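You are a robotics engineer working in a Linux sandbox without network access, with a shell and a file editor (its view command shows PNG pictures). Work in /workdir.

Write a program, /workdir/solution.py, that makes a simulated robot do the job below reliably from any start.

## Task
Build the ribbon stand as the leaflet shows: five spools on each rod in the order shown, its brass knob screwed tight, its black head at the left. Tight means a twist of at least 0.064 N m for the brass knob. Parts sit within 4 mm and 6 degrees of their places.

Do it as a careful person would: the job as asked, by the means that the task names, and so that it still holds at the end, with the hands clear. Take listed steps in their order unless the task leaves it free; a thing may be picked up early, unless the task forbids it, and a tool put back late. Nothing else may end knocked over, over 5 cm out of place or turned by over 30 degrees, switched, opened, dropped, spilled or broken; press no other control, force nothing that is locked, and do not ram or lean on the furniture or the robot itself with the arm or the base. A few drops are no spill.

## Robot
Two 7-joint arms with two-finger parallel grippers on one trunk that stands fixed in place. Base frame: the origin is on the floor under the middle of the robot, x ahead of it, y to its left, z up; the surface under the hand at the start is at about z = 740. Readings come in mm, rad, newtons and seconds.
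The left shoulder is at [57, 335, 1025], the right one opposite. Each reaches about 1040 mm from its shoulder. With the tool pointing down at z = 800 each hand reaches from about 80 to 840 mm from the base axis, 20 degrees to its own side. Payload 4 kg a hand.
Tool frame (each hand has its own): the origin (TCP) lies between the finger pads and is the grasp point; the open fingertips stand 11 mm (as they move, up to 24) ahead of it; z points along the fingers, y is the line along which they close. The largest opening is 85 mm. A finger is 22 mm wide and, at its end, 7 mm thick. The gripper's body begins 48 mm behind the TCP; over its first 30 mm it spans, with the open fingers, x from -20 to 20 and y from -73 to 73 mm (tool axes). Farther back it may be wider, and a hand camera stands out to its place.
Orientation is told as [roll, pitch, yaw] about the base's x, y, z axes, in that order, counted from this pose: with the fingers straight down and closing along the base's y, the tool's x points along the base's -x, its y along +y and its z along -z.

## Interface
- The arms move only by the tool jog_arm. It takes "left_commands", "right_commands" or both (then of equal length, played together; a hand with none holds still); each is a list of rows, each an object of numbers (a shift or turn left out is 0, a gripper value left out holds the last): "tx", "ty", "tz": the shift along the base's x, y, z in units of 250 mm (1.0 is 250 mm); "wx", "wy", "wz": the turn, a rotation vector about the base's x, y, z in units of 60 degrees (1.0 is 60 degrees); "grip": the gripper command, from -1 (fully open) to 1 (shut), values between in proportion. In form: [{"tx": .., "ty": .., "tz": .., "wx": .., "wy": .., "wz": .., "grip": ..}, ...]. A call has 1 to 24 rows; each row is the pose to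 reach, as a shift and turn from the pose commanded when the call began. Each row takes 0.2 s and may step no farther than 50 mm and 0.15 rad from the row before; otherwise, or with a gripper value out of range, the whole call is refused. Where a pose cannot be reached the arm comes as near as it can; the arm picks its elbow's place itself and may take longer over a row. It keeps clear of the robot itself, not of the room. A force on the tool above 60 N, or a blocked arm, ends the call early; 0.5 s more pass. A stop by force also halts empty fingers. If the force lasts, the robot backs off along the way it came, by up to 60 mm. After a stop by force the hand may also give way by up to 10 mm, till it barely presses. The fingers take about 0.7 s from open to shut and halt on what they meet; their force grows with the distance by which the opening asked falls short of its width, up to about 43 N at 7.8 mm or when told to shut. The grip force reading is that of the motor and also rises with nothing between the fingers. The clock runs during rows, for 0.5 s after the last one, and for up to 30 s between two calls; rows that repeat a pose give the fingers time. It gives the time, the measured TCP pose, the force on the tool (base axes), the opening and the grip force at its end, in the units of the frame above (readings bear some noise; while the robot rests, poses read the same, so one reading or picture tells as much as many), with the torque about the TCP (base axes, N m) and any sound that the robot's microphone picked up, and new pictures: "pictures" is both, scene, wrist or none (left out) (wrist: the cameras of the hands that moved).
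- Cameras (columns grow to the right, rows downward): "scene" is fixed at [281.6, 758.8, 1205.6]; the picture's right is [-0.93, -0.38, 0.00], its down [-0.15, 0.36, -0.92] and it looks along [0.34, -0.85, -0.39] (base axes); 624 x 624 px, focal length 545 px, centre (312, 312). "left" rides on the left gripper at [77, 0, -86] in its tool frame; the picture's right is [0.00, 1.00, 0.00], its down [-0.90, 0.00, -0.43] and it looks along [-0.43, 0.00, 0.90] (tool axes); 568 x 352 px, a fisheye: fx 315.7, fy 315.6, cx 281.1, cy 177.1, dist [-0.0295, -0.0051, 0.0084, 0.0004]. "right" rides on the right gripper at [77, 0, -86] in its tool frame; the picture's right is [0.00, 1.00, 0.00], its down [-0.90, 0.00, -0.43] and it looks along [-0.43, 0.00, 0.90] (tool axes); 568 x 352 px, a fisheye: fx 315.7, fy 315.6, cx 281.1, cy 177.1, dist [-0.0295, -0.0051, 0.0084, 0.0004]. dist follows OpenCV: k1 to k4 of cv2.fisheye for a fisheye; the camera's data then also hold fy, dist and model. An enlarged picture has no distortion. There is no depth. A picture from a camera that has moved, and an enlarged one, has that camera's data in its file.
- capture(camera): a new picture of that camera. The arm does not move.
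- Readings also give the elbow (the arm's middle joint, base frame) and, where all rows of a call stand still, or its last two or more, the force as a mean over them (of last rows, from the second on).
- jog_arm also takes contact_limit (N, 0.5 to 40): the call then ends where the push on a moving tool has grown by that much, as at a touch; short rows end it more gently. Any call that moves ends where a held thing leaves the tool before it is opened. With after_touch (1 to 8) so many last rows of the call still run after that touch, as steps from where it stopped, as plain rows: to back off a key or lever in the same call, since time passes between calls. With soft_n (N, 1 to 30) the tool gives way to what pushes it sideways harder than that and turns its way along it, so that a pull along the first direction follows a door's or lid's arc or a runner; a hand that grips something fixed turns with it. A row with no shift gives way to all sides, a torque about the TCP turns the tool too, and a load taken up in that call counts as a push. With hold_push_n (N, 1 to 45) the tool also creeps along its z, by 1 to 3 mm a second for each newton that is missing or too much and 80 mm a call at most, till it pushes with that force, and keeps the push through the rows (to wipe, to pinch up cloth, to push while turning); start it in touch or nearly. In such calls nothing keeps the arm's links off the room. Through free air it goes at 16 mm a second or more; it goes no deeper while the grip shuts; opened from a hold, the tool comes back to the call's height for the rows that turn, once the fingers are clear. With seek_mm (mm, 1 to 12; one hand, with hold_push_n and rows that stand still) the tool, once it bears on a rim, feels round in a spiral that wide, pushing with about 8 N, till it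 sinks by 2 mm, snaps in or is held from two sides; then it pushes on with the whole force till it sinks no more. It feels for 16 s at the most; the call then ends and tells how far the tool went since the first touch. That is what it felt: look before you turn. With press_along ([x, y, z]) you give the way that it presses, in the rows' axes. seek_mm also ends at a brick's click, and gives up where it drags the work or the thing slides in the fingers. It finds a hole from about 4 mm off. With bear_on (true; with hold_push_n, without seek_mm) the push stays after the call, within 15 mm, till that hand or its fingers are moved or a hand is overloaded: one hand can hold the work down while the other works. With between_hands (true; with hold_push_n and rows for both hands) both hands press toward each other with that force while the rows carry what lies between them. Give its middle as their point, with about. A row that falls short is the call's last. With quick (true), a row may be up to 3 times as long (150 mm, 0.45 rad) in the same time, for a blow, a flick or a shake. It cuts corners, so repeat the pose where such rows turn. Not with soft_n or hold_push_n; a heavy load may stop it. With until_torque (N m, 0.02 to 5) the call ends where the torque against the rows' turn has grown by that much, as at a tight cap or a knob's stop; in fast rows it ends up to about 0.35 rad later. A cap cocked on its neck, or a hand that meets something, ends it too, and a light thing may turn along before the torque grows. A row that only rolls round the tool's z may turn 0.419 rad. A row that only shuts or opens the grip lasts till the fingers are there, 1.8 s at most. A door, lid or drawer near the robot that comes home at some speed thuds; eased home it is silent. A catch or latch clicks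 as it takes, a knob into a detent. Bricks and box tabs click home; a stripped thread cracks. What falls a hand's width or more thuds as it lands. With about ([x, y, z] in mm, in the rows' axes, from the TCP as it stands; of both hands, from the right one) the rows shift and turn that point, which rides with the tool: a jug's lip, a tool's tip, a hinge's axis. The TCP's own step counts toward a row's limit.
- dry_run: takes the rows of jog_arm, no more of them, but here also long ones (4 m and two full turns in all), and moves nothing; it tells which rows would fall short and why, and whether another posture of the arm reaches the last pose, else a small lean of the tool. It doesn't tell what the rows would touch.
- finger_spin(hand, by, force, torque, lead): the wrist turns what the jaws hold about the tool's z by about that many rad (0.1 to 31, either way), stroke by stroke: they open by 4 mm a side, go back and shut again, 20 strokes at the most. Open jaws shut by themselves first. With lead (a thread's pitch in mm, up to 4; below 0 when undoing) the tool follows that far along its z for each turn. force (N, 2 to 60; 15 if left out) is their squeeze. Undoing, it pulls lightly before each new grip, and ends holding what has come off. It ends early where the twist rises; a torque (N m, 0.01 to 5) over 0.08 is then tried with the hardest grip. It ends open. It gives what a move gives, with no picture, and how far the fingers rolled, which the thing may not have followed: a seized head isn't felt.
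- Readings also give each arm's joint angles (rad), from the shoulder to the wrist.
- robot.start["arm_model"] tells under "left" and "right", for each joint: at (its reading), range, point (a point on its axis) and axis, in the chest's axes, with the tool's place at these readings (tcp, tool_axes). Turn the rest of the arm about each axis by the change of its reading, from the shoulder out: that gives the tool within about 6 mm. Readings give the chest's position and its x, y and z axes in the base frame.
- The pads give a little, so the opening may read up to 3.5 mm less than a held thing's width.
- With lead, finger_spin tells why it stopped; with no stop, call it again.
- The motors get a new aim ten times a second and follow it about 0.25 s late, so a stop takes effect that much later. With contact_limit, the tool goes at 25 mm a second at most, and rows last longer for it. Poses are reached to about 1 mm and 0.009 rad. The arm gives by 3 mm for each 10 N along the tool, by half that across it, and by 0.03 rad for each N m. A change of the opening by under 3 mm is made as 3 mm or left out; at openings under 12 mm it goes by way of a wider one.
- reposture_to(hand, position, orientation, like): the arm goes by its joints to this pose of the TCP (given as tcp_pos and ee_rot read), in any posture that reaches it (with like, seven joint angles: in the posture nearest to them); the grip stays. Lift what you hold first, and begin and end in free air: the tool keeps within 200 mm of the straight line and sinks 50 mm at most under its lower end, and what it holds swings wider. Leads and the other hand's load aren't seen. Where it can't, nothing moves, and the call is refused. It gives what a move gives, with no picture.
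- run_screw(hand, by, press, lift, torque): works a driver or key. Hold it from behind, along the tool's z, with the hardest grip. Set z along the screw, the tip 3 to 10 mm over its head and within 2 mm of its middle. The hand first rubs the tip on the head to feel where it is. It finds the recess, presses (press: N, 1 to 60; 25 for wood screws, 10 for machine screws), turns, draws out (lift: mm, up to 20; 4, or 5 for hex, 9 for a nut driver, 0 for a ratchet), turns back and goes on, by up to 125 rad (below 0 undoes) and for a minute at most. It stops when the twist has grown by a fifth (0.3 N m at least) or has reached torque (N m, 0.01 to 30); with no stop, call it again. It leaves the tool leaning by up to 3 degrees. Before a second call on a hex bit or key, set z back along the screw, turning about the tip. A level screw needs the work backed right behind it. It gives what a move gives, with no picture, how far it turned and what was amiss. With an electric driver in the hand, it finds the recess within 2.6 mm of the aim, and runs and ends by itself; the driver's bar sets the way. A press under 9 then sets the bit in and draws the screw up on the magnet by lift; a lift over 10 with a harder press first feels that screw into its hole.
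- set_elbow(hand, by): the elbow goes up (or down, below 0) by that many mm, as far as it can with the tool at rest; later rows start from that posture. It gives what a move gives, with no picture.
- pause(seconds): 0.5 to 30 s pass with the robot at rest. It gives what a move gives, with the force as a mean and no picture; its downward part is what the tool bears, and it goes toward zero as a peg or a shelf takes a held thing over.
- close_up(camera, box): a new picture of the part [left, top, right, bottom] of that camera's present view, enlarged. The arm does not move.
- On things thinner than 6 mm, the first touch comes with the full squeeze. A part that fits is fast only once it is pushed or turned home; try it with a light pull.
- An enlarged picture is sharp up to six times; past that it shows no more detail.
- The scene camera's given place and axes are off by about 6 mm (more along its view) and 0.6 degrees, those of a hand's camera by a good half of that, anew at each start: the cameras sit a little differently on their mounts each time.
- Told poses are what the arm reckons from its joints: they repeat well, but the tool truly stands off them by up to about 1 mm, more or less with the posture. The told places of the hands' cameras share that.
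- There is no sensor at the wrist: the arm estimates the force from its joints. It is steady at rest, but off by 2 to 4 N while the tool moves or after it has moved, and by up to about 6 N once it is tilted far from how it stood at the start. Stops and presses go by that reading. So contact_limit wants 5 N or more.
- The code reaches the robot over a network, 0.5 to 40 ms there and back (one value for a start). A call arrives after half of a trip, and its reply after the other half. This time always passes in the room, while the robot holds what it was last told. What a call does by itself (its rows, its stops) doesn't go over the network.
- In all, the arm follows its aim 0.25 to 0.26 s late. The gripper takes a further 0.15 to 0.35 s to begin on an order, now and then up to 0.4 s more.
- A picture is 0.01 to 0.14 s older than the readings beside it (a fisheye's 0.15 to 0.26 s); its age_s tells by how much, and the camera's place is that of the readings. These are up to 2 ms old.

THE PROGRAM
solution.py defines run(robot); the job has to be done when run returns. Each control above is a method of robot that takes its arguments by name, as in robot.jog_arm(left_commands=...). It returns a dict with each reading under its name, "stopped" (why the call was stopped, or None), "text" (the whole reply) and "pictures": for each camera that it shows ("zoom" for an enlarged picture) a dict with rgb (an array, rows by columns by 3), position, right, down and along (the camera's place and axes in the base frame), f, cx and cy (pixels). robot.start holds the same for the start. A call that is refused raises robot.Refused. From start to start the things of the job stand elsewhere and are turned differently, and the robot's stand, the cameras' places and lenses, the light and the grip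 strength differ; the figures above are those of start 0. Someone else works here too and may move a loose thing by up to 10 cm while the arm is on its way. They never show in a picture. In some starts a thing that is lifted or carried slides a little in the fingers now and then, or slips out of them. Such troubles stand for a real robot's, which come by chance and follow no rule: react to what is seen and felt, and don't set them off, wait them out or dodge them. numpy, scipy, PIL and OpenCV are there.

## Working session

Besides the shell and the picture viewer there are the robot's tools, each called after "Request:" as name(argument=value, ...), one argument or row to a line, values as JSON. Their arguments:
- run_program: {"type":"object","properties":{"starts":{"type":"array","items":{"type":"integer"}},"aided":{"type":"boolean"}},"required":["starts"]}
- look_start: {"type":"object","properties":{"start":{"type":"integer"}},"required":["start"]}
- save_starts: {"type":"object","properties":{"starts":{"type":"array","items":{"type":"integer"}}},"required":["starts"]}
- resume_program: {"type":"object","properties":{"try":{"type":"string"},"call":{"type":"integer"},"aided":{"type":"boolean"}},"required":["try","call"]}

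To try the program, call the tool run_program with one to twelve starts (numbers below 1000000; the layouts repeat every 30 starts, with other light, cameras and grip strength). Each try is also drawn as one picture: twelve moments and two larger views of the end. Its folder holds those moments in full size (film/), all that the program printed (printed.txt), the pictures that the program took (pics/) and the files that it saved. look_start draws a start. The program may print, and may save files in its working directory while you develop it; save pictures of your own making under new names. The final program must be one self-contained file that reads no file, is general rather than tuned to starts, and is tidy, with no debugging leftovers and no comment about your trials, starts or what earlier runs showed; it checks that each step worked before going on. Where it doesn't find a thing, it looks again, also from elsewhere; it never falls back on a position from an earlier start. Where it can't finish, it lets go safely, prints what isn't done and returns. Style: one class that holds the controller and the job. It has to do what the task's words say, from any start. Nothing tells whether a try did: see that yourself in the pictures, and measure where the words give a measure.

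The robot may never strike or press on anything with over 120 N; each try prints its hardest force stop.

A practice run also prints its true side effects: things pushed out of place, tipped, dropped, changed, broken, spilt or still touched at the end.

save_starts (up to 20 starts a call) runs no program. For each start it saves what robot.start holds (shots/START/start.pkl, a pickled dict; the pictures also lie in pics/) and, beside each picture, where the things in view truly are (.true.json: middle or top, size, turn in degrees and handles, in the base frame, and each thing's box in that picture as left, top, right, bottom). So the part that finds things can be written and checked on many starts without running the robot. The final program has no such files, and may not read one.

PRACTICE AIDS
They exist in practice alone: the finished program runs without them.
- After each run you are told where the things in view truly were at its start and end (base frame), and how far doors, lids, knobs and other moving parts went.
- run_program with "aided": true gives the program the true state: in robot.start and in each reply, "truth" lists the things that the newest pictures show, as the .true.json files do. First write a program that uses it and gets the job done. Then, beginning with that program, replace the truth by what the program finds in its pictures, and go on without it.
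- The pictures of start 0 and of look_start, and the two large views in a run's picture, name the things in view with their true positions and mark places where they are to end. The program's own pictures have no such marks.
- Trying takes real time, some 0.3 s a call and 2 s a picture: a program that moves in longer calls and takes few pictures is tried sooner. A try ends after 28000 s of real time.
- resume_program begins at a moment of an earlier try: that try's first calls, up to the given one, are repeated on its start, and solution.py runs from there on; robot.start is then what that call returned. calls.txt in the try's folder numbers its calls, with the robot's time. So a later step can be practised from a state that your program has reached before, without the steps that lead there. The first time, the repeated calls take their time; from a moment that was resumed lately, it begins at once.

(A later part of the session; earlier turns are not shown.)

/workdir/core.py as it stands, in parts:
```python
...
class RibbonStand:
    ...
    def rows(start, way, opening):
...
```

Request:
run_program(
  starts=[212,228,20,21,22,23,24,25,26,27,28,29],
)

```text
start 212: the program ran to its end; ended at 931 s after 379 calls; force stops 0; side effects: none; picture: runs/054_start212/film.png
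truly, at the start (base frame, mm): stand base middle [705.0, 27.0, 749.0], turned -65.0 degrees; side panel middle [752.0, 270.0, 815.0], turned -68.0 degrees; side panel middle [775.0, 215.0, 815.0], turned -68.0 degrees; spool rod middle [511.0, 153.0, 816.0], turned -124.0 degrees; red ribbon spool middle [761.0, -277.0, 751.0], turned -87.0 degrees; orange ribbon spool middle [723.0, -181.0, 751.0], turned 82.0 degrees; yellow ribbon spool middle [497.0, -233.0, 751.0], turned -99.0 degrees; green ribbon spool middle [631.0, -158.0, 751.0], turned -152.0 degrees; teal ribbon spool middle [549.0, -418.0, 751.0], turned 37.0 degrees; spool rod middle [458.0, 223.0, 816.0], turned -134.0 degrees; black ribbon spool middle [624.0, -252.0, 751.0], turned -104.0 degrees; blue ribbon spool middle [513.0, -37.0, 751.0], turned -160.0 degrees; purple ribbon spool middle [690.0, 371.0, 751.0], turned 75.0 degrees; pink ribbon spool middle [640.0, -367.0, 751.0], turned 115.0 degrees; white ribbon spool middle [858.0, -323.0, 751.0], turned 77.0 degrees; brass knob middle [604.0, 184.0, 754.0], turned 51.0 degrees
truly, at the end (base frame, mm): stand base middle [706.0, 28.0, 749.0], turned -65.0 degrees; side panel middle [734.0, -33.0, 810.0], turned -65.0 degrees; side panel middle [677.0, 88.0, 810.0], turned -65.0 degrees; spool rod middle [665.0, 20.0, 808.0], turned 25.0 degrees; red ribbon spool middle [649.0, 54.0, 807.0], turned 25.0 degrees; orange ribbon spool middle [659.0, 34.0, 807.0], turned -155.0 degrees; yellow ribbon spool middle [670.0, 10.0, 806.0], turned 25.0 degrees; green ribbon spool middle [680.0, -10.0, 807.0], turned 26.0 degrees; teal ribbon spool middle [689.0, -30.0, 806.0], turned 26.0 degrees; spool rod middle [738.0, 54.0, 862.0], turned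 26.0 degrees; black ribbon spool middle [722.0, 87.0, 861.0], turned 25.0 degrees; blue ribbon spool middle [732.0, 68.0, 861.0], turned 27.0 degrees; purple ribbon spool middle [743.0, 44.0, 860.0], turned 26.0 degrees; pink ribbon spool middle [752.0, 24.0, 860.0], turned -154.0 degrees; white ribbon spool middle [762.0, 3.0, 860.0], turned 26.0 degrees; brass knob middle [773.0, -19.0, 862.0], turned -155.0 degrees

start 228: the program ran to its end; ended at 975 s after 386 calls; force stops 0; side effects: none; picture: runs/054_start228/film.png
truly, at the start (base frame, mm): stand base middle [524.0, -115.0, 749.0], turned 22.0 degrees; side panel middle [737.0, 53.0, 815.0], turned -86.0 degrees; side panel middle [741.0, -7.0, 815.0], turned -86.0 degrees; spool rod middle [537.0, 132.0, 816.0], turned -72.0 degrees; red ribbon spool middle [686.0, -390.0, 751.0], turned 81.0 degrees; orange ribbon spool middle [721.0, -194.0, 751.0], turned -3.0 degrees; yellow ribbon spool middle [456.0, -386.0, 751.0], turned -82.0 degrees; green ribbon spool middle [583.0, -270.0, 751.0], turned -105.0 degrees; teal ribbon spool middle [540.0, -550.0, 751.0], turned 15.0 degrees; spool rod middle [505.0, 206.0, 816.0], turned 167.0 degrees; black ribbon spool middle [673.0, -308.0, 751.0], turned -108.0 degrees; blue ribbon spool middle [449.0, -283.0, 751.0], turned 0.0 degrees; purple ribbon spool middle [671.0, 275.0, 751.0], turned -170.0 degrees; pink ribbon spool middle [543.0, -422.0, 751.0], turned 141.0 degrees; white ribbon spool middle [800.0, -424.0, 751.0], turned 134.0 degrees; brass knob middle [600.0, 206.0, 754.0], turned 65.0 degrees
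truly, at the end (base frame, mm): stand base middle [524.0, -115.0, 749.0], turned 22.0 degrees; side panel middle [586.0, -90.0, 810.0], turned 22.0 degrees; side panel middle [462.0, -139.0, 810.0], turned 22.0 degrees; spool rod middle [530.0, -155.0, 808.0], turned 111.0 degrees; red ribbon spool middle [496.0, -169.0, 807.0], turned 111.0 degrees; orange ribbon spool middle [516.0, -160.0, 807.0], turned -69.0 degrees; yellow ribbon spool middle [540.0, -151.0, 807.0], turned 111.0 degrees; green ribbon spool middle [561.0, -143.0, 806.0], turned 111.0 degrees; teal ribbon spool middle [582.0, -135.0, 807.0], turned 111.0 degrees; spool rod middle [500.0, -82.0, 862.0], turned -68.0 degrees; black ribbon spool middle [466.0, -95.0, 861.0], turned -68.0 degrees; blue ribbon spool middle [486.0, -87.0, 861.0], turned 112.0 degrees; purple ribbon spool middle [507.0, -79.0, 861.0], turned 112.0 degrees; pink ribbon spool middle [531.0, -69.0, 860.0], turned -68.0 degrees; white ribbon spool middle [552.0, -61.0, 860.0], turned -68.0 degrees; brass knob middle [606.0, -126.0, 808.0], turned 111.0 degrees

start 20: the program ran to its end; ended at 1027 s after 415 calls; force stops 0; side effects: none; picture: runs/054_start20/film.png
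truly, at the start (base frame, mm): stand base middle [612.0, -113.0, 749.0], turned 151.0 degrees; side panel middle [687.0, 153.0, 815.0], turned -94.0 degrees; side panel middle [682.0, 93.0, 815.0], turned -94.0 degrees; spool rod middle [492.0, 70.0, 816.0], turned -5.0 degrees; red ribbon spool middle [646.0, -375.0, 751.0], turned -112.0 degrees; orange ribbon spool middle [605.0, -296.0, 751.0], turned -90.0 degrees; yellow ribbon spool middle [447.0, -407.0, 751.0], turned -91.0 degrees; green ribbon spool middle [498.0, -290.0, 751.0], turned -102.0 degrees; teal ribbon spool middle [510.0, -601.0, 751.0], turned 167.0 degrees; spool rod middle [417.0, 86.0, 816.0], turned -124.0 degrees; black ribbon spool middle [535.0, -370.0, 751.0], turned -90.0 degrees; blue ribbon spool middle [398.0, -145.0, 751.0], turned 119.0 degrees; purple ribbon spool middle [735.0, 235.0, 751.0], turned -95.0 degrees; pink ribbon spool middle [508.0, -489.0, 751.0], turned -78.0 degrees; white ribbon spool middle [647.0, -486.0, 751.0], turned -60.0 degrees; brass knob middle [438.0, 346.0, 754.0], turned -22.0 degrees
truly, at the end (base frame, mm): stand base middle [579.0, -76.0, 749.0], turned 170.0 degrees; side panel middle [513.0, -64.0, 810.0], turned 170.0 degrees; side panel middle [645.0, -88.0, 810.0], turned 170.0 degrees; spool rod middle [595.0, -38.0, 808.0], turned -100.0 degrees; red ribbon spool middle [632.0, -44.0, 807.0], turned 80.0 degrees; orange ribbon spool middle [610.0, -40.0, 807.0], turned 80.0 degrees; yellow ribbon spool middle [584.0, -36.0, 807.0], turned 80.0 degrees; green ribbon spool middle [562.0, -32.0, 806.0], turned 80.0 degrees; teal ribbon spool middle [540.0, -28.0, 806.0], turned -100.0 degrees; spool rod middle [581.0, -117.0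, 862.0], turned 80.0 degrees; black ribbon spool middle [617.0, -124.0, 861.0], turned -100.0 degrees; blue ribbon spool middle [596.0, -120.0, 861.0], turned 79.0 degrees; purple ribbon spool middle [570.0, -115.0, 861.0], turned -100.0 degrees; pink ribbon spool middle [548.0, -111.0, 861.0], turned -100.0 degrees; white ribbon spool middle [526.0, -108.0, 861.0], turned 80.0 degrees; brass knob middle [501.0, -103.0, 862.0], turned -100.0 degrees

start 21: the program ran to its end; ended at 1120 s after 448 calls; force stops 0; side effects: none; picture: runs/054_start21/film.png
truly, at the start (base frame, mm): stand base middle [528.0, -2.0, 749.0], turned -1.0 degrees; side panel middle [712.0, 265.0, 815.0], turned -130.0 degrees; side panel middle [673.0, 219.0, 815.0], turned -130.0 degrees; spool rod middle [458.0, 148.0, 816.0], turned 18.0 degrees; red ribbon spool middle [704.0, -267.0, 751.0], turned -88.0 degrees; orange ribbon spool middle [725.0, -4.0, 751.0], turned 49.0 degrees; yellow ribbon spool middle [432.0, -257.0, 751.0], turned 129.0 degrees; green ribbon spool middle [594.0, -169.0, 751.0], turned -45.0 degrees; teal ribbon spool middle [492.0, -403.0, 751.0], turned -64.0 degrees; spool rod middle [445.0, 275.0, 816.0], turned -43.0 degrees; black ribbon spool middle [522.0, -291.0, 751.0], turned -108.0 degrees; blue ribbon spool middle [433.0, -139.0, 751.0], turned -112.0 degrees; purple ribbon spool middle [696.0, 424.0, 751.0], turned 40.0 degrees; pink ribbon spool middle [620.0, -355.0, 751.0], turned -168.0 degrees; white ribbon spool middle [704.0, -401.0, 751.0], turned -170.0 degrees; brass knob middle [502.0, 438.0, 754.0], turned -158.0 degrees
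truly, at the end (base frame, mm): stand base middle [528.0, -2.0, 749.0], turned -1.0 degrees; side panel middle [595.0, -3.0, 810.0], turned -1.0 degrees; side panel middle [461.0, -1.0, 810.0], turned -1.0 degrees; spool rod middle [520.0, 39.0, 862.0], turned 89.0 degrees; red ribbon spool middle [482.0, -41.0, 807.0], turned -91.0 degrees; orange ribbon spool middle [504.0, -41.0, 807.0], turned 89.0 degrees; yellow ribbon spool middle [529.0, -42.0, 807.0], turned 89.0 degrees; green ribbon spool middle [552.0, -42.0, 807.0], turned -91.0 degrees; teal ribbon spool middle [574.0, -43.0, 807.0], turned -90.0 degrees; spool rod middle [518.0, -42.0, 808.0], turned -91.0 degrees; black ribbon spool middle [483.0, 40.0, 861.0], turned -91.0 degrees; blue ribbon spool middle [505.0, 39.0, 861.0], turned 89.0 degrees; purple ribbon spool middle [532.0, 39.0, 861.0], turned -91.0 degrees; pink ribbon spool middle [554.0, 38.0, 861.0], turned 89.0 degrees; white ribbon spool middle [576.0, 38.0, 861.0], turned 89.0 degrees; brass knob middle [601.0, 37.0, 862.0], turned -91.0 degrees

start 22: the program ran to its end; ended at 1015 s after 404 calls; force stops 0; side effects: none; picture: runs/054_start22/film.png
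truly, at the start (base frame, mm): stand base middle [519.0, -36.0, 749.0], turned 106.0 degrees; side panel middle [698.0, 129.0, 815.0], turned -89.0 degrees; side panel middle [699.0, 69.0, 815.0], turned -89.0 degrees; spool rod middle [332.0, -44.0, 816.0], turned -67.0 degrees; red ribbon spool middle [679.0, -242.0, 751.0], turned -53.0 degrees; orange ribbon spool middle [753.0, -329.0, 751.0], turned -13.0 degrees; yellow ribbon spool middle [358.0, -297.0, 751.0], turned -98.0 degrees; green ribbon spool middle [522.0, -214.0, 751.0], turned -91.0 degrees; teal ribbon spool middle [508.0, -512.0, 751.0], turned 121.0 degrees; spool rod middle [348.0, 33.0, 816.0], turned 23.0 degrees; black ribbon spool middle [592.0, -364.0, 751.0], turned -58.0 degrees; blue ribbon spool middle [400.0, -212.0, 751.0], turned -119.0 degrees; purple ribbon spool middle [713.0, 221.0, 751.0], turned -76.0 degrees; pink ribbon spool middle [718.0, -432.0, 751.0], turned 111.0 degrees; white ribbon spool middle [718.0, -532.0, 751.0], turned -128.0 degrees; brass knob middle [476.0, 134.0, 754.0], turned -49.0 degrees
truly, at the end (base frame, mm): stand base middle [519.0, -36.0, 749.0], turned 106.0 degrees; side panel middle [538.0, -101.0, 810.0], turned 106.0 degrees; side panel middle [500.0, 28.0, 810.0], turned 106.0 degrees; spool rod middle [482.0, -56.0, 862.0], turned -163.0 degrees; red ribbon spool middle [569.0, -69.0, 807.0], turned 16.0 degrees; orange ribbon spool middle [563.0, -48.0, 807.0], turned -163.0 degrees; yellow ribbon spool middle [556.0, -23.0, 806.0], turned 16.0 degrees; green ribbon spool middle [549.0, -1.0, 806.0], turned 17.0 degrees; teal ribbon spool middle [543.0, 20.0, 806.0], turned 17.0 degrees; spool rod middle [559.0, -34.0, 808.0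], turned -164.0 degrees; black ribbon spool middle [493.0, -92.0, 861.0], turned 17.0 degrees; blue ribbon spool middle [486.0, -67.0, 861.0], turned -164.0 degrees; purple ribbon spool middle [479.0, -46.0, 861.0], turned -164.0 degrees; pink ribbon spool middle [473.0, -24.0, 861.0], turned 17.0 degrees; white ribbon spool middle [467.0, -3.0, 861.0], turned 17.0 degrees; brass knob middle [536.0, 44.0, 808.0], turned 17.0 degrees

start 23: the program ran to its end; ended at 962 s after 390 calls; force stops 0; side effects: none; picture: runs/054_start23/film.png
truly, at the start (base frame, mm): stand base middle [636.0, -126.0, 749.0], turned -169.0 degrees; side panel middle [614.0, 89.0, 815.0], turned -69.0 degrees; side panel middle [636.0, 33.0, 815.0], turned -69.0 degrees; spool rod middle [452.0, -71.0, 816.0], turned 0.0 degrees; red ribbon spool middle [732.0, -410.0, 751.0], turned 164.0 degrees; orange ribbon spool middle [697.0, -299.0, 751.0], turned 86.0 degrees; yellow ribbon spool middle [520.0, -465.0, 751.0], turned 34.0 degrees; green ribbon spool middle [587.0, -330.0, 751.0], turned -113.0 degrees; teal ribbon spool middle [523.0, -621.0, 751.0], turned -54.0 degrees; spool rod middle [457.0, 19.0, 816.0], turned 11.0 degrees; black ribbon spool middle [611.0, -437.0, 751.0], turned 52.0 degrees; blue ribbon spool middle [486.0, -293.0, 751.0], turned -161.0 degrees; purple ribbon spool middle [534.0, 206.0, 751.0], turned -62.0 degrees; pink ribbon spool middle [625.0, -577.0, 751.0], turned 149.0 degrees; white ribbon spool middle [814.0, -467.0, 751.0], turned -7.0 degrees; brass knob middle [470.0, 99.0, 754.0], turned 125.0 degrees
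truly, at the end (base frame, mm): stand base middle [636.0, -126.0, 749.0], turned -169.0 degrees; side panel middle [570.0, -138.0, 810.0], turned -169.0 degrees; side panel middle [702.0, -114.0, 810.0], turned -169.0 degrees; spool rod middle [653.0, -164.0, 862.0], turned -80.0 degrees; red ribbon spool middle [674.0, -78.0, 807.0], turned -79.0 degrees; orange ribbon spool middle [652.0, -82.0, 807.0], turned -79.0 degrees; yellow ribbon spool middle [626.0, -87.0, 807.0], turned 101.0 degrees; green ribbon spool middle [605.0, -91.0, 807.0], turned 101.0 degrees; teal ribbon spool middle [583.0, -95.0, 807.0], turned 101.0 degrees; spool rod middle [638.0, -85.0, 808.0], turned -79.0 degrees; black ribbon spool middle [690.0, -157.0, 861.0], turned 101.0 degrees; blue ribbon spool middle [666.0, -162.0, 861.0], turned -80.0 degrees; purple ribbon spool middle [642.0, -166.0, 861.0], turned 101.0 degrees; pink ribbon spool middle [620.0, -170.0, 861.0], turned 101.0 degrees; white ribbon spool middle [598.0, -174.0, 861.0], turned -80.0 degrees; brass knob middle [574.0, -179.0, 862.0], turned 101.0 degrees

start 24: the program ran to its end; ended at 981 s after 399 calls; force stops 0; side effects: none; picture: runs/054_start24/film.png
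truly, at the start (base frame, mm): stand base middle [767.0, -55.0, 749.0], turned 5.0 degrees; side panel middle [700.0, 165.0, 815.0], turned -107.0 degrees; side panel middle [682.0, 107.0, 815.0], turned -107.0 degrees; spool rod middle [557.0, -52.0, 816.0], turned 96.0 degrees; red ribbon spool middle [781.0, -369.0, 751.0], turned 41.0 degrees; orange ribbon spool middle [769.0, -212.0, 751.0], turned 42.0 degrees; yellow ribbon spool middle [607.0, -327.0, 751.0], turned -163.0 degrees; green ribbon spool middle [602.0, -192.0, 751.0], turned -131.0 degrees; teal ribbon spool middle [524.0, -519.0, 751.0], turned 162.0 degrees; spool rod middle [496.0, 106.0, 816.0], turned -20.0 degrees; black ribbon spool middle [690.0, -326.0, 751.0], turned -79.0 degrees; blue ribbon spool middle [516.0, -292.0, 751.0], turned -14.0 degrees; purple ribbon spool middle [613.0, 292.0, 751.0], turned -152.0 degrees; pink ribbon spool middle [626.0, -441.0, 751.0], turned -66.0 degrees; white ribbon spool middle [739.0, -494.0, 751.0], turned -51.0 degrees; brass knob middle [572.0, 123.0, 754.0], turned 38.0 degrees
truly, at the end (base frame, mm): stand base middle [739.0, -55.0, 749.0], turned -33.0 degrees; side panel middle [795.0, -92.0, 810.0], turned -33.0 degrees; side panel middle [684.0, -18.0, 810.0], turned -34.0 degrees; spool rod middle [710.0, -83.0, 808.0], turned -123.0 degrees; red ribbon spool middle [679.0, -62.0, 807.0], turned 56.0 degrees; orange ribbon spool middle [698.0, -74.0, 807.0], turned -123.0 degrees; yellow ribbon spool middle [720.0, -89.0, 807.0], turned 57.0 degrees; green ribbon spool middle [739.0, -101.0, 807.0], turned -123.0 degrees; teal ribbon spool middle [757.0, -113.0, 807.0], turned -123.0 degrees; spool rod middle [755.0, -16.0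, 862.0], turned -123.0 degrees; black ribbon spool middle [724.0, 4.0, 861.0], turned -124.0 degrees; blue ribbon spool middle [742.0, -8.0, 861.0], turned -123.0 degrees; purple ribbon spool middle [764.0, -23.0, 860.0], turned 57.0 degrees; pink ribbon spool middle [783.0, -35.0, 860.0], turned -123.0 degrees; white ribbon spool middle [801.0, -47.0, 860.0], turned 59.0 degrees; brass knob middle [778.0, -127.0, 808.0], turned 57.0 degrees

start 25: the program ran to its end; ended at 959 s after 382 calls; force stops 0; side effects: none; picture: runs/054_start25/film.png
truly, at the start (base frame, mm): stand base middle [576.0, -66.0, 749.0], turned -180.0 degrees; side panel middle [615.0, 123.0, 815.0], turned -98.0 degrees; side panel middle [607.0, 64.0, 815.0], turned -98.0 degrees; spool rod middle [430.0, -11.0, 816.0], turned 163.0 degrees; red ribbon spool middle [663.0, -371.0, 751.0], turned -105.0 degrees; orange ribbon spool middle [665.0, -229.0, 751.0], turned 98.0 degrees; yellow ribbon spool middle [429.0, -417.0, 751.0], turned 125.0 degrees; green ribbon spool middle [583.0, -200.0, 751.0], turned 1.0 degrees; teal ribbon spool middle [456.0, -512.0, 751.0], turned 149.0 degrees; spool rod middle [527.0, 190.0, 816.0], turned -172.0 degrees; black ribbon spool middle [578.0, -359.0, 751.0], turned -76.0 degrees; blue ribbon spool middle [459.0, -258.0, 751.0], turned -102.0 degrees; purple ribbon spool middle [741.0, 208.0, 751.0], turned -136.0 degrees; pink ribbon spool middle [577.0, -485.0, 751.0], turned -114.0 degrees; white ribbon spool middle [747.0, -459.0, 751.0], turned 14.0 degrees; brass knob middle [456.0, 199.0, 754.0], turned 122.0 degrees
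truly, at the end (base frame, mm): stand base middle [575.0, -66.0, 749.0], turned -180.0 degrees; side panel middle [509.0, -66.0, 810.0], turned -180.0 degrees; side panel middle [642.0, -65.0, 810.0], turned -180.0 degrees; spool rod middle [586.0, -106.0, 862.0], turned 90.0 degrees; red ribbon spool middle [623.0, -26.0, 807.0], turned 90.0 degrees; orange ribbon spool middle [600.0, -26.0, 807.0], turned -90.0 degrees; yellow ribbon spool middle [574.0, -26.0, 806.0], turned -90.0 degrees; green ribbon spool middle [552.0, -26.0, 806.0], turned -90.0 degrees; teal ribbon spool middle [530.0, -26.0, 806.0], turned -90.0 degrees; spool rod middle [586.0, -26.0, 808.0], turned 90.0 degrees; black ribbon spool middle [622.0, -106.0, 861.0], turned -90.0 degrees; blue ribbon spool middle [600.0, -106.0, 861.0], turned -90.0 degrees; purple ribbon spool middle [574.0, -106.0, 861.0], turned 91.0 degrees; pink ribbon spool middle [552.0, -106.0, 861.0], turned 90.0 degrees; white ribbon spool middle [530.0, -106.0, 861.0], turned -90.0 degrees; brass knob middle [505.0, -106.0, 862.0], turned 90.0 degrees

start 26: the program ran to its end; ended at 995 s after 402 calls; force stops 0; side effects: none; picture: runs/054_start26/film.png
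truly, at the start (base frame, mm): stand base middle [634.0, -29.0, 749.0], turned -17.0 degrees; side panel middle [734.0, 180.0, 815.0], turned -73.0 degrees; side panel middle [751.0, 123.0, 815.0], turned -73.0 degrees; spool rod middle [611.0, 177.0, 816.0], turned 61.0 degrees; red ribbon spool middle [877.0, -248.0, 751.0], turned 110.0 degrees; orange ribbon spool middle [822.0, -135.0, 751.0], turned 120.0 degrees; yellow ribbon spool middle [589.0, -325.0, 751.0], turned -88.0 degrees; green ribbon spool middle [738.0, -193.0, 751.0], turned -86.0 degrees; teal ribbon spool middle [519.0, -411.0, 751.0], turned 37.0 degrees; spool rod middle [520.0, 131.0, 816.0], turned -125.0 degrees; black ribbon spool middle [686.0, -313.0, 751.0], turned 126.0 degrees; blue ribbon spool middle [642.0, -182.0, 751.0], turned -75.0 degrees; purple ribbon spool middle [728.0, 354.0, 751.0], turned 159.0 degrees; pink ribbon spool middle [649.0, -432.0, 751.0], turned -110.0 degrees; white ribbon spool middle [832.0, -358.0, 751.0], turned 139.0 degrees; brass knob middle [496.0, 197.0, 754.0], turned -90.0 degrees
truly, at the end (base frame, mm): stand base middle [634.0, -29.0, 749.0], turned -17.0 degrees; side panel middle [570.0, -9.0, 810.0], turned -17.0 degrees; side panel middle [698.0, -48.0, 810.0], turned -17.0 degrees; spool rod middle [637.0, 12.0, 862.0], turned 73.0 degrees; red ribbon spool middle [577.0, -54.0, 807.0], turned 73.0 degrees; orange ribbon spool middle [598.0, -60.0, 807.0], turned 73.0 degrees; yellow ribbon spool middle [624.0, -68.0, 807.0], turned -106.0 degrees; green ribbon spool middle [645.0, -74.0, 807.0], turned -106.0 degrees; teal ribbon spool middle [666.0, -80.0, 807.0], turned -106.0 degrees; spool rod middle [613.0, -64.0,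 808.0], turned -107.0 degrees; black ribbon spool middle [601.0, 23.0, 861.0], turned 73.0 degrees; blue ribbon spool middle [622.0, 17.0, 861.0], turned 74.0 degrees; purple ribbon spool middle [648.0, 9.0, 861.0], turned -107.0 degrees; pink ribbon spool middle [669.0, 3.0, 861.0], turned 73.0 degrees; white ribbon spool middle [690.0, -4.0, 861.0], turned 73.0 degrees; brass knob middle [714.0, -11.0, 862.0], turned 73.0 degrees

start 27: the program ran to its end; ended at 982 s after 389 calls; force stops 0; side effects: none; picture: runs/054_start27/film.png
truly, at the start (base frame, mm): stand base middle [642.0, -52.0, 749.0], turned 84.0 degrees; side panel middle [709.0, 207.0, 815.0], turned -71.0 degrees; side panel middle [729.0, 150.0, 815.0], turned -71.0 degrees; spool rod middle [470.0, 28.0, 816.0], turned -172.0 degrees; red ribbon spool middle [830.0, -338.0, 751.0], turned -91.0 degrees; orange ribbon spool middle [825.0, -140.0, 751.0], turned 33.0 degrees; yellow ribbon spool middle [519.0, -321.0, 751.0], turned -70.0 degrees; green ribbon spool middle [634.0, -219.0, 751.0], turned 133.0 degrees; teal ribbon spool middle [489.0, -434.0, 751.0], turned 77.0 degrees; spool rod middle [537.0, 140.0, 816.0], turned 62.0 degrees; black ribbon spool middle [731.0, -294.0, 751.0], turned 161.0 degrees; blue ribbon spool middle [473.0, -150.0, 751.0], turned -101.0 degrees; purple ribbon spool middle [731.0, 296.0, 751.0], turned -91.0 degrees; pink ribbon spool middle [642.0, -449.0, 751.0], turned -58.0 degrees; white ribbon spool middle [634.0, -339.0, 751.0], turned 178.0 degrees; brass knob middle [522.0, 289.0, 754.0], turned -111.0 degrees
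truly, at the end (base frame, mm): stand base middle [612.0, -52.0, 749.0], turned 43.0 degrees; side panel middle [660.0, -6.0, 810.0], turned 43.0 degrees; side panel middle [563.0, -98.0, 810.0], turned 43.0 degrees; spool rod middle [577.0, -30.0, 862.0], turned -47.0 degrees; red ribbon spool middle [606.0, -113.0, 807.0], turned 133.0 degrees; orange ribbon spool middle [622.0, -98.0, 807.0], turned -47.0 degrees; yellow ribbon spool middle [638.0, -83.0, 806.0], turned -47.0 degrees; green ribbon spool middle [657.0, -65.0, 806.0], turned -47.0 degrees; teal ribbon spool middle [673.0, -49.0, 806.0], turned 133.0 degrees; spool rod middle [633.0, -88.0, 808.0], turned -47.0 degrees; black ribbon spool middle [551.0, -55.0, 861.0], turned 133.0 degrees; blue ribbon spool middle [567.0, -40.0, 861.0], turned 133.0 degrees; purple ribbon spool middle [586.0, -21.0, 861.0], turned 133.0 degrees; pink ribbon spool middle [602.0, -6.0, 861.0], turned -47.0 degrees; white ribbon spool middle [618.0, 9.0, 861.0], turned -47.0 degrees; brass knob middle [692.0, -32.0, 808.0], turned 134.0 degrees

start 28: the program ran to its end; ended at 929 s after 361 calls; force stops 0; side effects: none; picture: runs/054_start28/film.png
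truly, at the start (base frame, mm): stand base middle [527.0, -70.0, 749.0], turned -76.0 degrees; side panel middle [777.0, 190.0, 815.0], turned -78.0 degrees; side panel middle [789.0, 131.0, 815.0], turned -78.0 degrees; spool rod middle [668.0, 74.0, 816.0], turned 32.0 degrees; red ribbon spool middle [766.0, -366.0, 751.0], turned -79.0 degrees; orange ribbon spool middle [824.0, -161.0, 751.0], turned 148.0 degrees; yellow ribbon spool middle [528.0, -362.0, 751.0], turned 161.0 degrees; green ribbon spool middle [720.0, -145.0, 751.0], turned -64.0 degrees; teal ribbon spool middle [482.0, -471.0, 751.0], turned 107.0 degrees; spool rod middle [483.0, 169.0, 816.0], turned -70.0 degrees; black ribbon spool middle [766.0, -257.0, 751.0], turned 130.0 degrees; blue ribbon spool middle [591.0, -267.0, 751.0], turned -117.0 degrees; purple ribbon spool middle [699.0, 330.0, 751.0], turned 123.0 degrees; pink ribbon spool middle [623.0, -377.0, 751.0], turned -10.0 degrees; white ribbon spool middle [765.0, -453.0, 751.0], turned -116.0 degrees; brass knob middle [501.0, 334.0, 754.0], turned 6.0 degrees
truly, at the end (base frame, mm): stand base middle [526.0, -70.0, 749.0], turned -76.0 degrees; side panel middle [511.0, -5.0, 810.0], turned -77.0 degrees; side panel middle [542.0, -135.0, 810.0], turned -76.0 degrees; spool rod middle [563.0, -51.0, 862.0], turned -166.0 degrees; red ribbon spool middle [477.0, -35.0, 807.0], turned 13.0 degrees; orange ribbon spool middle [481.0, -56.0, 807.0], turned -166.0 degrees; yellow ribbon spool middle [488.0, -82.0, 807.0], turned -166.0 degrees; green ribbon spool middle [493.0, -104.0, 807.0], turned 14.0 degrees; teal ribbon spool middle [498.0, -125.0, 806.0], turned -166.0 degrees; spool rod middle [485.0, -71.0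, 808.0], turned -168.0 degrees; black ribbon spool middle [554.0, -16.0, 861.0], turned -168.0 degrees; blue ribbon spool middle [559.0, -37.0, 861.0], turned 14.0 degrees; purple ribbon spool middle [566.0, -63.0, 861.0], turned 14.0 degrees; pink ribbon spool middle [571.0, -84.0, 861.0], turned 14.0 degrees; white ribbon spool middle [576.0, -106.0, 861.0], turned -166.0 degrees; brass knob middle [582.0, -130.0, 862.0], turned -166.0 degrees

start 29: the program ran to its end; ended at 945 s after 380 calls; force stops 0; side effects: none; picture: runs/054_start29/film.png
truly, at the start (base frame, mm): stand base middle [541.0, -135.0, 749.0], turned -84.0 degrees; side panel middle [617.0, 121.0, 815.0], turned -63.0 degrees; side panel middle [644.0, 68.0, 815.0], turned -63.0 degrees; spool rod middle [407.0, 24.0, 816.0], turned 124.0 degrees; red ribbon spool middle [714.0, -403.0, 751.0], turned -34.0 degrees; orange ribbon spool middle [633.0, -289.0, 751.0], turned -100.0 degrees; yellow ribbon spool middle [460.0, -420.0, 751.0], turned -86.0 degrees; green ribbon spool middle [613.0, -365.0, 751.0], turned -88.0 degrees; teal ribbon spool middle [376.0, -478.0, 751.0], turned 69.0 degrees; spool rod middle [493.0, 133.0, 816.0], turned 59.0 degrees; black ribbon spool middle [555.0, -451.0, 751.0], turned 33.0 degrees; blue ribbon spool middle [364.0, -176.0, 751.0], turned 73.0 degrees; purple ribbon spool middle [650.0, 279.0, 751.0], turned 61.0 degrees; pink ribbon spool middle [434.0, -579.0, 751.0], turned -145.0 degrees; white ribbon spool middle [648.0, -575.0, 751.0], turned 178.0 degrees; brass knob middle [419.0, 219.0, 754.0], turned 66.0 degrees
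truly, at the end (base frame, mm): stand base middle [541.0, -135.0, 749.0], turned -84.0 degrees; side panel middle [534.0, -68.0, 810.0], turned -84.0 degrees; side panel middle [548.0, -201.0, 810.0], turned -84.0 degrees; spool rod middle [581.0, -122.0, 862.0], turned 6.0 degrees; red ribbon spool middle [497.0, -93.0, 807.0], turned 6.0 degrees; orange ribbon spool middle [500.0, -115.0, 807.0], turned 6.0 degrees; yellow ribbon spool middle [502.0, -137.0, 806.0], turned -174.0 degrees; green ribbon spool middle [504.0, -163.0, 806.0], turned 5.0 degrees; teal ribbon spool middle [507.0, -186.0, 806.0], turned 6.0 degrees; spool rod middle [501.0, -130.0, 808.0], turned -174.0 degrees; black ribbon spool middle [577.0, -85.0, 861.0], turned -174.0 degrees; blue ribbon spool middle [579.0, -107.0, 860.0], turned -174.0 degrees; purple ribbon spool middle [582.0, -133.0, 861.0], turned -175.0 degrees; pink ribbon spool middle [584.0, -155.0, 861.0], turned 5.0 degrees; white ribbon spool middle [586.0, -178.0, 860.0], turned 5.0 degrees; brass knob middle [589.0, -203.0, 862.0], turned 6.0 degrees
```

```bash
cd /workdir && ls runs/054_start21 && ls runs/054_start21/film && ls runs/054_start21/pics | head -4 && head -12 runs/054_start21/calls.txt | cut -c1-250 && cat runs/054_*/printed.txt | head; for d in runs/054_*; do echo $d $(grep -ciE "thud|left the tool|crack" $d/calls.txt); done
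```

```text
calls.txt
film
film.png
pics
printed.txt
solution.py
00_0s.png
01_57s.png
02_91s.png
03_133s.png
04_192s.png
05_273s.png
06_338s.png
07_481s.png
08_669s.png
09_828s.png
10_971s.png
11_1120s.png
000_left.json
000_left.png
000_right.json
000_right.png
1 5.0 s jog_arm
2 8.8 s jog_arm
3 10.9 s jog_arm
4 13.9 s jog_arm
5 38.9 s jog_arm
6 40.0 s jog_arm
7 42.9 s jog_arm
8 44.3 s jog_arm
9 45.6 s jog_arm
10 48.6 s jog_arm
11 51.5 s jog_arm
12 52.9 s jog_arm
runs/054_start20 0
runs/054_start21 0
runs/054_start212 0
runs/054_start22 0
runs/054_start228 0
runs/054_start23 0
runs/054_start24 0
runs/054_start25 0
runs/054_start26 0
runs/054_start27 0
runs/054_start28 0
runs/054_start29 0
```

View /workdir/runs/054_start21/film.png

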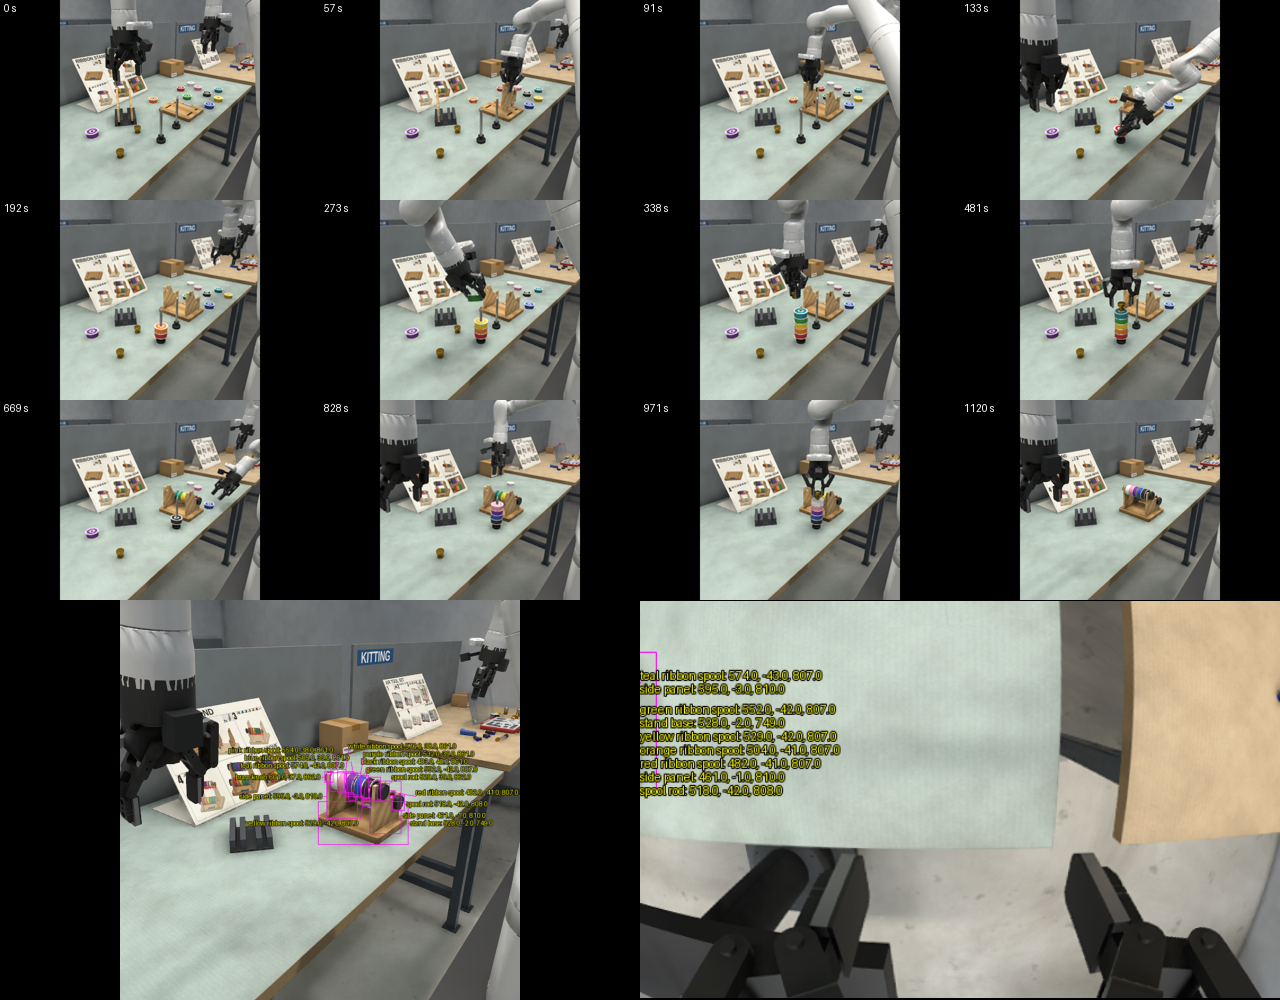

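```bash
cd /workdir && cat > t50.py <<'EOF'
"""end truth of run 054 (as reported, rounded to 1 mm / 1 deg) against the leaflet's places, in the base's frame"""
import numpy as np
np.set_printoptions(precision=1,suppress=True,linewidth=200)
D={
212:"706 28 -65|734 -33 810 677 88 810|665 20 808 738 54 862|649 54 807 659 34 807 670 10 806 680 -10 807 689 -30 806|722 87 861 732 68 861 743 44 860 752 24 860 762 3 860|773 -19 862",
228:"524 -115 22|586 -90 810 462 -139 810|530 -155 808 500 -82 862|496 -169 807 516 -160 807 540 -151 807 561 -143 806 582 -135 807|466 -95 861 486 -87 861 507 -79 861 531 -69 860 552 -61 860|606 -126 808",
20:"579 -76 170|513 -64 810 645 -88 810|595 -38 808 581 -117 862|632 -44 807 610 -40 807 584 -36 807 562 -32 806 540 -28 806|617 -124 861 596 -120 861 570 -115 861 548 -111 861 526 -108 861|501 -103 862",
21:"528 -2 -1|595 -3 810 461 -1 810|518 -42 808 520 39 862|482 -41 807 504 -41 807 529 -42 807 552 -42 807 574 -43 807|483 40 861 505 39 861 532 39 861 554 38 861 576 38 861|601 37 862",
22:"519 -36 106|538 -101 810 500 28 810|559 -34 808 482 -56 862|569 -69 807 563 -48 807 556 -23 806 549 -1 806 543 20 806|493 -92 861 486 -67 861 479 -46 861 473 -24 861 467 -3 861|536 44 808",
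23:"636 -126 -169|570 -138 810 702 -114 810|638 -85 808 653 -164 862|674 -78 807 652 -82 807 626 -87 807 605 -91 807 583 -95 807|690 -157 861 666 -162 861 642 -166 861 620 -170 861 598 -174 861|574 -179 862",
24:"739 -55 -33|795 -92 810 684 -18 810|710 -83 808 755 -16 862|679 -62 807 698 -74 807 720 -89 807 739 -101 807 757 -113 807|724 4 861 742 -8 861 764 -23 860 783 -35 860 801 -47 860|778 -127 808",
25:"575 -66 -180|509 -66 810 642 -65 810|586 -26 808 586 -106 862|623 -26 807 600 -26 807 574 -26 806 552 -26 806 530 -26 806|622 -106 861 600 -106 861 574 -106 861 552 -106 861 530 -106 861|505 -106 862",
26:"634 -29 -17|570 -9 810 698 -48 810|613 -64 808 637 12 862|577 -54 807 598 -60 807 624 -68 807 645 -74 807 666 -80 807|601 23 861 622 17 861 648 9 861 669 3 861 690 -4 861|714 -11 862",
27:"612 -52 43|660 -6 810 563 -98 810|633 -88 808 577 -30 862|606 -113 807 622 -98 807 638 -83 806 657 -65 806 673 -49 806|551 -55 861 567 -40 861 586 -21 861 602 -6 861 618 9 861|692 -32 808",
28:"526 -70 -76|511 -5 810 542 -135 810|485 -71 808 563 -51 862|477 -35 807 481 -56 807 488 -82 807 493 -104 807 498 -125 806|554 -16 861 559 -37 861 566 -63 861 571 -84 861 576 -106 861|582 -130 862",
29:"541 -135 -84|534 -68 810 548 -201 810|501 -130 808 581 -122 862|497 -93 807 500 -115 807 502 -137 806 504 -163 806 507 -186 806|577 -85 861 579 -107 860 582 -133 861 584 -155 861 586 -178 860|589 -203 862"}
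for n,s in D.items():
    f=[np.array(p.split(),float) for p in s.split('|')]; x,y,a=f[0]; a=np.radians(a); R=np.array([[np.cos(a),-np.sin(a),0],[np.sin(a),np.cos(a),0],[0,0,1]])
    P,Rd,F,B,K=[(v.reshape(-1,3)-(x,y,758))@R for v in f[1:]]
    P=P[np.argsort(P[:,0])]-[(-67,0,52),(67,0,52)]; rows=np.array([(0,-40,50),(0,40,104)]); e=Rd-rows-(-9.5,0,0)
    S=np.array([F,B])-rows[:,None]-np.outer(22.5*np.arange(-2,3),(1,0,0)); k=int(K[0,2]>80)
    N=lambda v:np.linalg.norm(v,axis=-1)
    print(n,'panels %.1f'%N(P).max(),'rods',e[:,0],'%.1f'%N(e).max(),'spools',N(S).max(1),'knob-rod %.1f'%N(K[0]-Rd[k]))
EOF
python3 t50.py; for d in runs/054_*; do echo $d $(ls $d/pics/*.png | wc -l) $(grep -c reposture $d/calls.txt); done; ls runs/054_start21/pics | grep png | tr '\n' ' ' | cut -c1-400
```

```text
212 panels 1.0 rods [-0.6 -0.5] 0.8 spools [3. 3.] knob-rod 81.0
228 panels 1.1 rods [ 0.1 -0.4] 0.7 spools [2.4 2.5] knob-rod 81.3
20 panels 0.4 rods [0.3 0.4] 0.4 spools [2.8 2.3] knob-rod 81.2
21 panels 0.2 rods [0.2 0.8] 1.2 spools [2.4 3.6] knob-rod 81.0
22 panels 0.8 rods [0.4 0.5] 1.2 spools [3.8 2.2] knob-rod 81.3
23 panels 0.8 rods [-0.3  0.1] 0.5 spools [2.6 2.4] knob-rod 80.4
24 panels 1.3 rods [0.4 1.7] 2.2 spools [3.1 4.1] knob-rod 81.0
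25 panels 1.0 rods [-1.5 -1.5] 1.5 spools [3.2 2.7] knob-rod 81.0
26 panels 0.6 rods [-0.3  0.4] 0.5 spools [3.  2.7] knob-rod 80.4
27 panels 1.0 rods [ 0.3 -1.1] 1.1 spools [2.9 2.5] knob-rod 81.3
28 panels 1.2 rods [0.6 0. ] 0.6 spools [2.7 3.1] knob-rod 81.3
29 panels 0.6 rods [0.3 0.8] 1.4 spools [3.1 3.2] knob-rod 81.4
runs/054_start20 96 0
runs/054_start21 106 0
runs/054_start212 87 0
runs/054_start22 95 0
runs/054_start228 90 0
runs/054_start23 86 0
runs/054_start24 88 0
runs/054_start25 87 0
runs/054_start26 87 4
runs/054_start27 85 0
runs/054_start28 84 0
runs/054_start29 85 0
000_left.png 000_right.png 000_scene.png 001_left.png 001_right.png 002_left.png 002_right.png 004_left.png 004_right.png 009_left.png 017_left.png 018_left.png 028_left.png 034_left.png 037_left.png 044_left.png 050_left.png 056_right.png 065_right.png 073_right.png 077_right.png 084_right.png 090_right.png 099_left.png 100_left.png 101_left.png 103_left.png 110_left.png 110_right.png 111_left.pn
```

```bash
cd /workdir && cat > t51.py <<'EOF'
"""start 24: all true poses that agree with the rounded report and the parts' fits; the worst spool's deviation"""
import numpy as np
g=np.random.default_rng(0); n=4000000; u=lambda *s:g.uniform(-.5,.5,(n,*s))
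o=np.array([739,-55])+u(2); a=np.radians(-33+u()); c,s=np.cos(a),np.sin(a)
def loc(p):
    d=np.array(p)+u(2)-o; return d[:,0]*c+d[:,1]*s,-d[:,0]*s+d[:,1]*c
ok=np.ones(n,bool)
for p,x in (((795,-92),67),((684,-18),-67)):
    X,Y=loc(p); ok&=(abs(X-x)<.5)&(abs(Y)<.5)
X,Y=loc((764,-23)); z=860+u()-862; dev=np.sqrt(X**2+(Y-40)**2+z**2)[ok]
print(ok.sum(),np.percentile(dev,[1,10,50,90,99]).round(2),(dev>4).mean())
EOF
python3 t51.py; cat > mon2.py <<'EOF'
import sys,glob,cv2,numpy as np
for r in sys.argv[1:]:
    fs=[f for f in sorted(glob.glob('runs/%s/pics/*.png'%r)) if int(f.split('/')[-1][:3])>4]; ims=[]
    for f in fs:
        im=cv2.resize(cv2.imread(f)[:,70:498],(171,141),interpolation=cv2.INTER_AREA); cv2.putText(im,f.split('/')[-1][:5],(2,12),0,.45,(0,0,255),1); ims.append(im)
    ims+=[ims[0]*0]*(-len(ims)%11)
    cv2.imwrite('v/m_%s.png'%r,np.vstack([np.hstack(ims[k:k+11]) for k in range(0,len(ims),11)]))
EOF
python3 mon2.py $(ls runs | grep ^054)
```

```text
75624 [2.96 3.26 3.69 4.11 4.42] 0.17854120385062944
```

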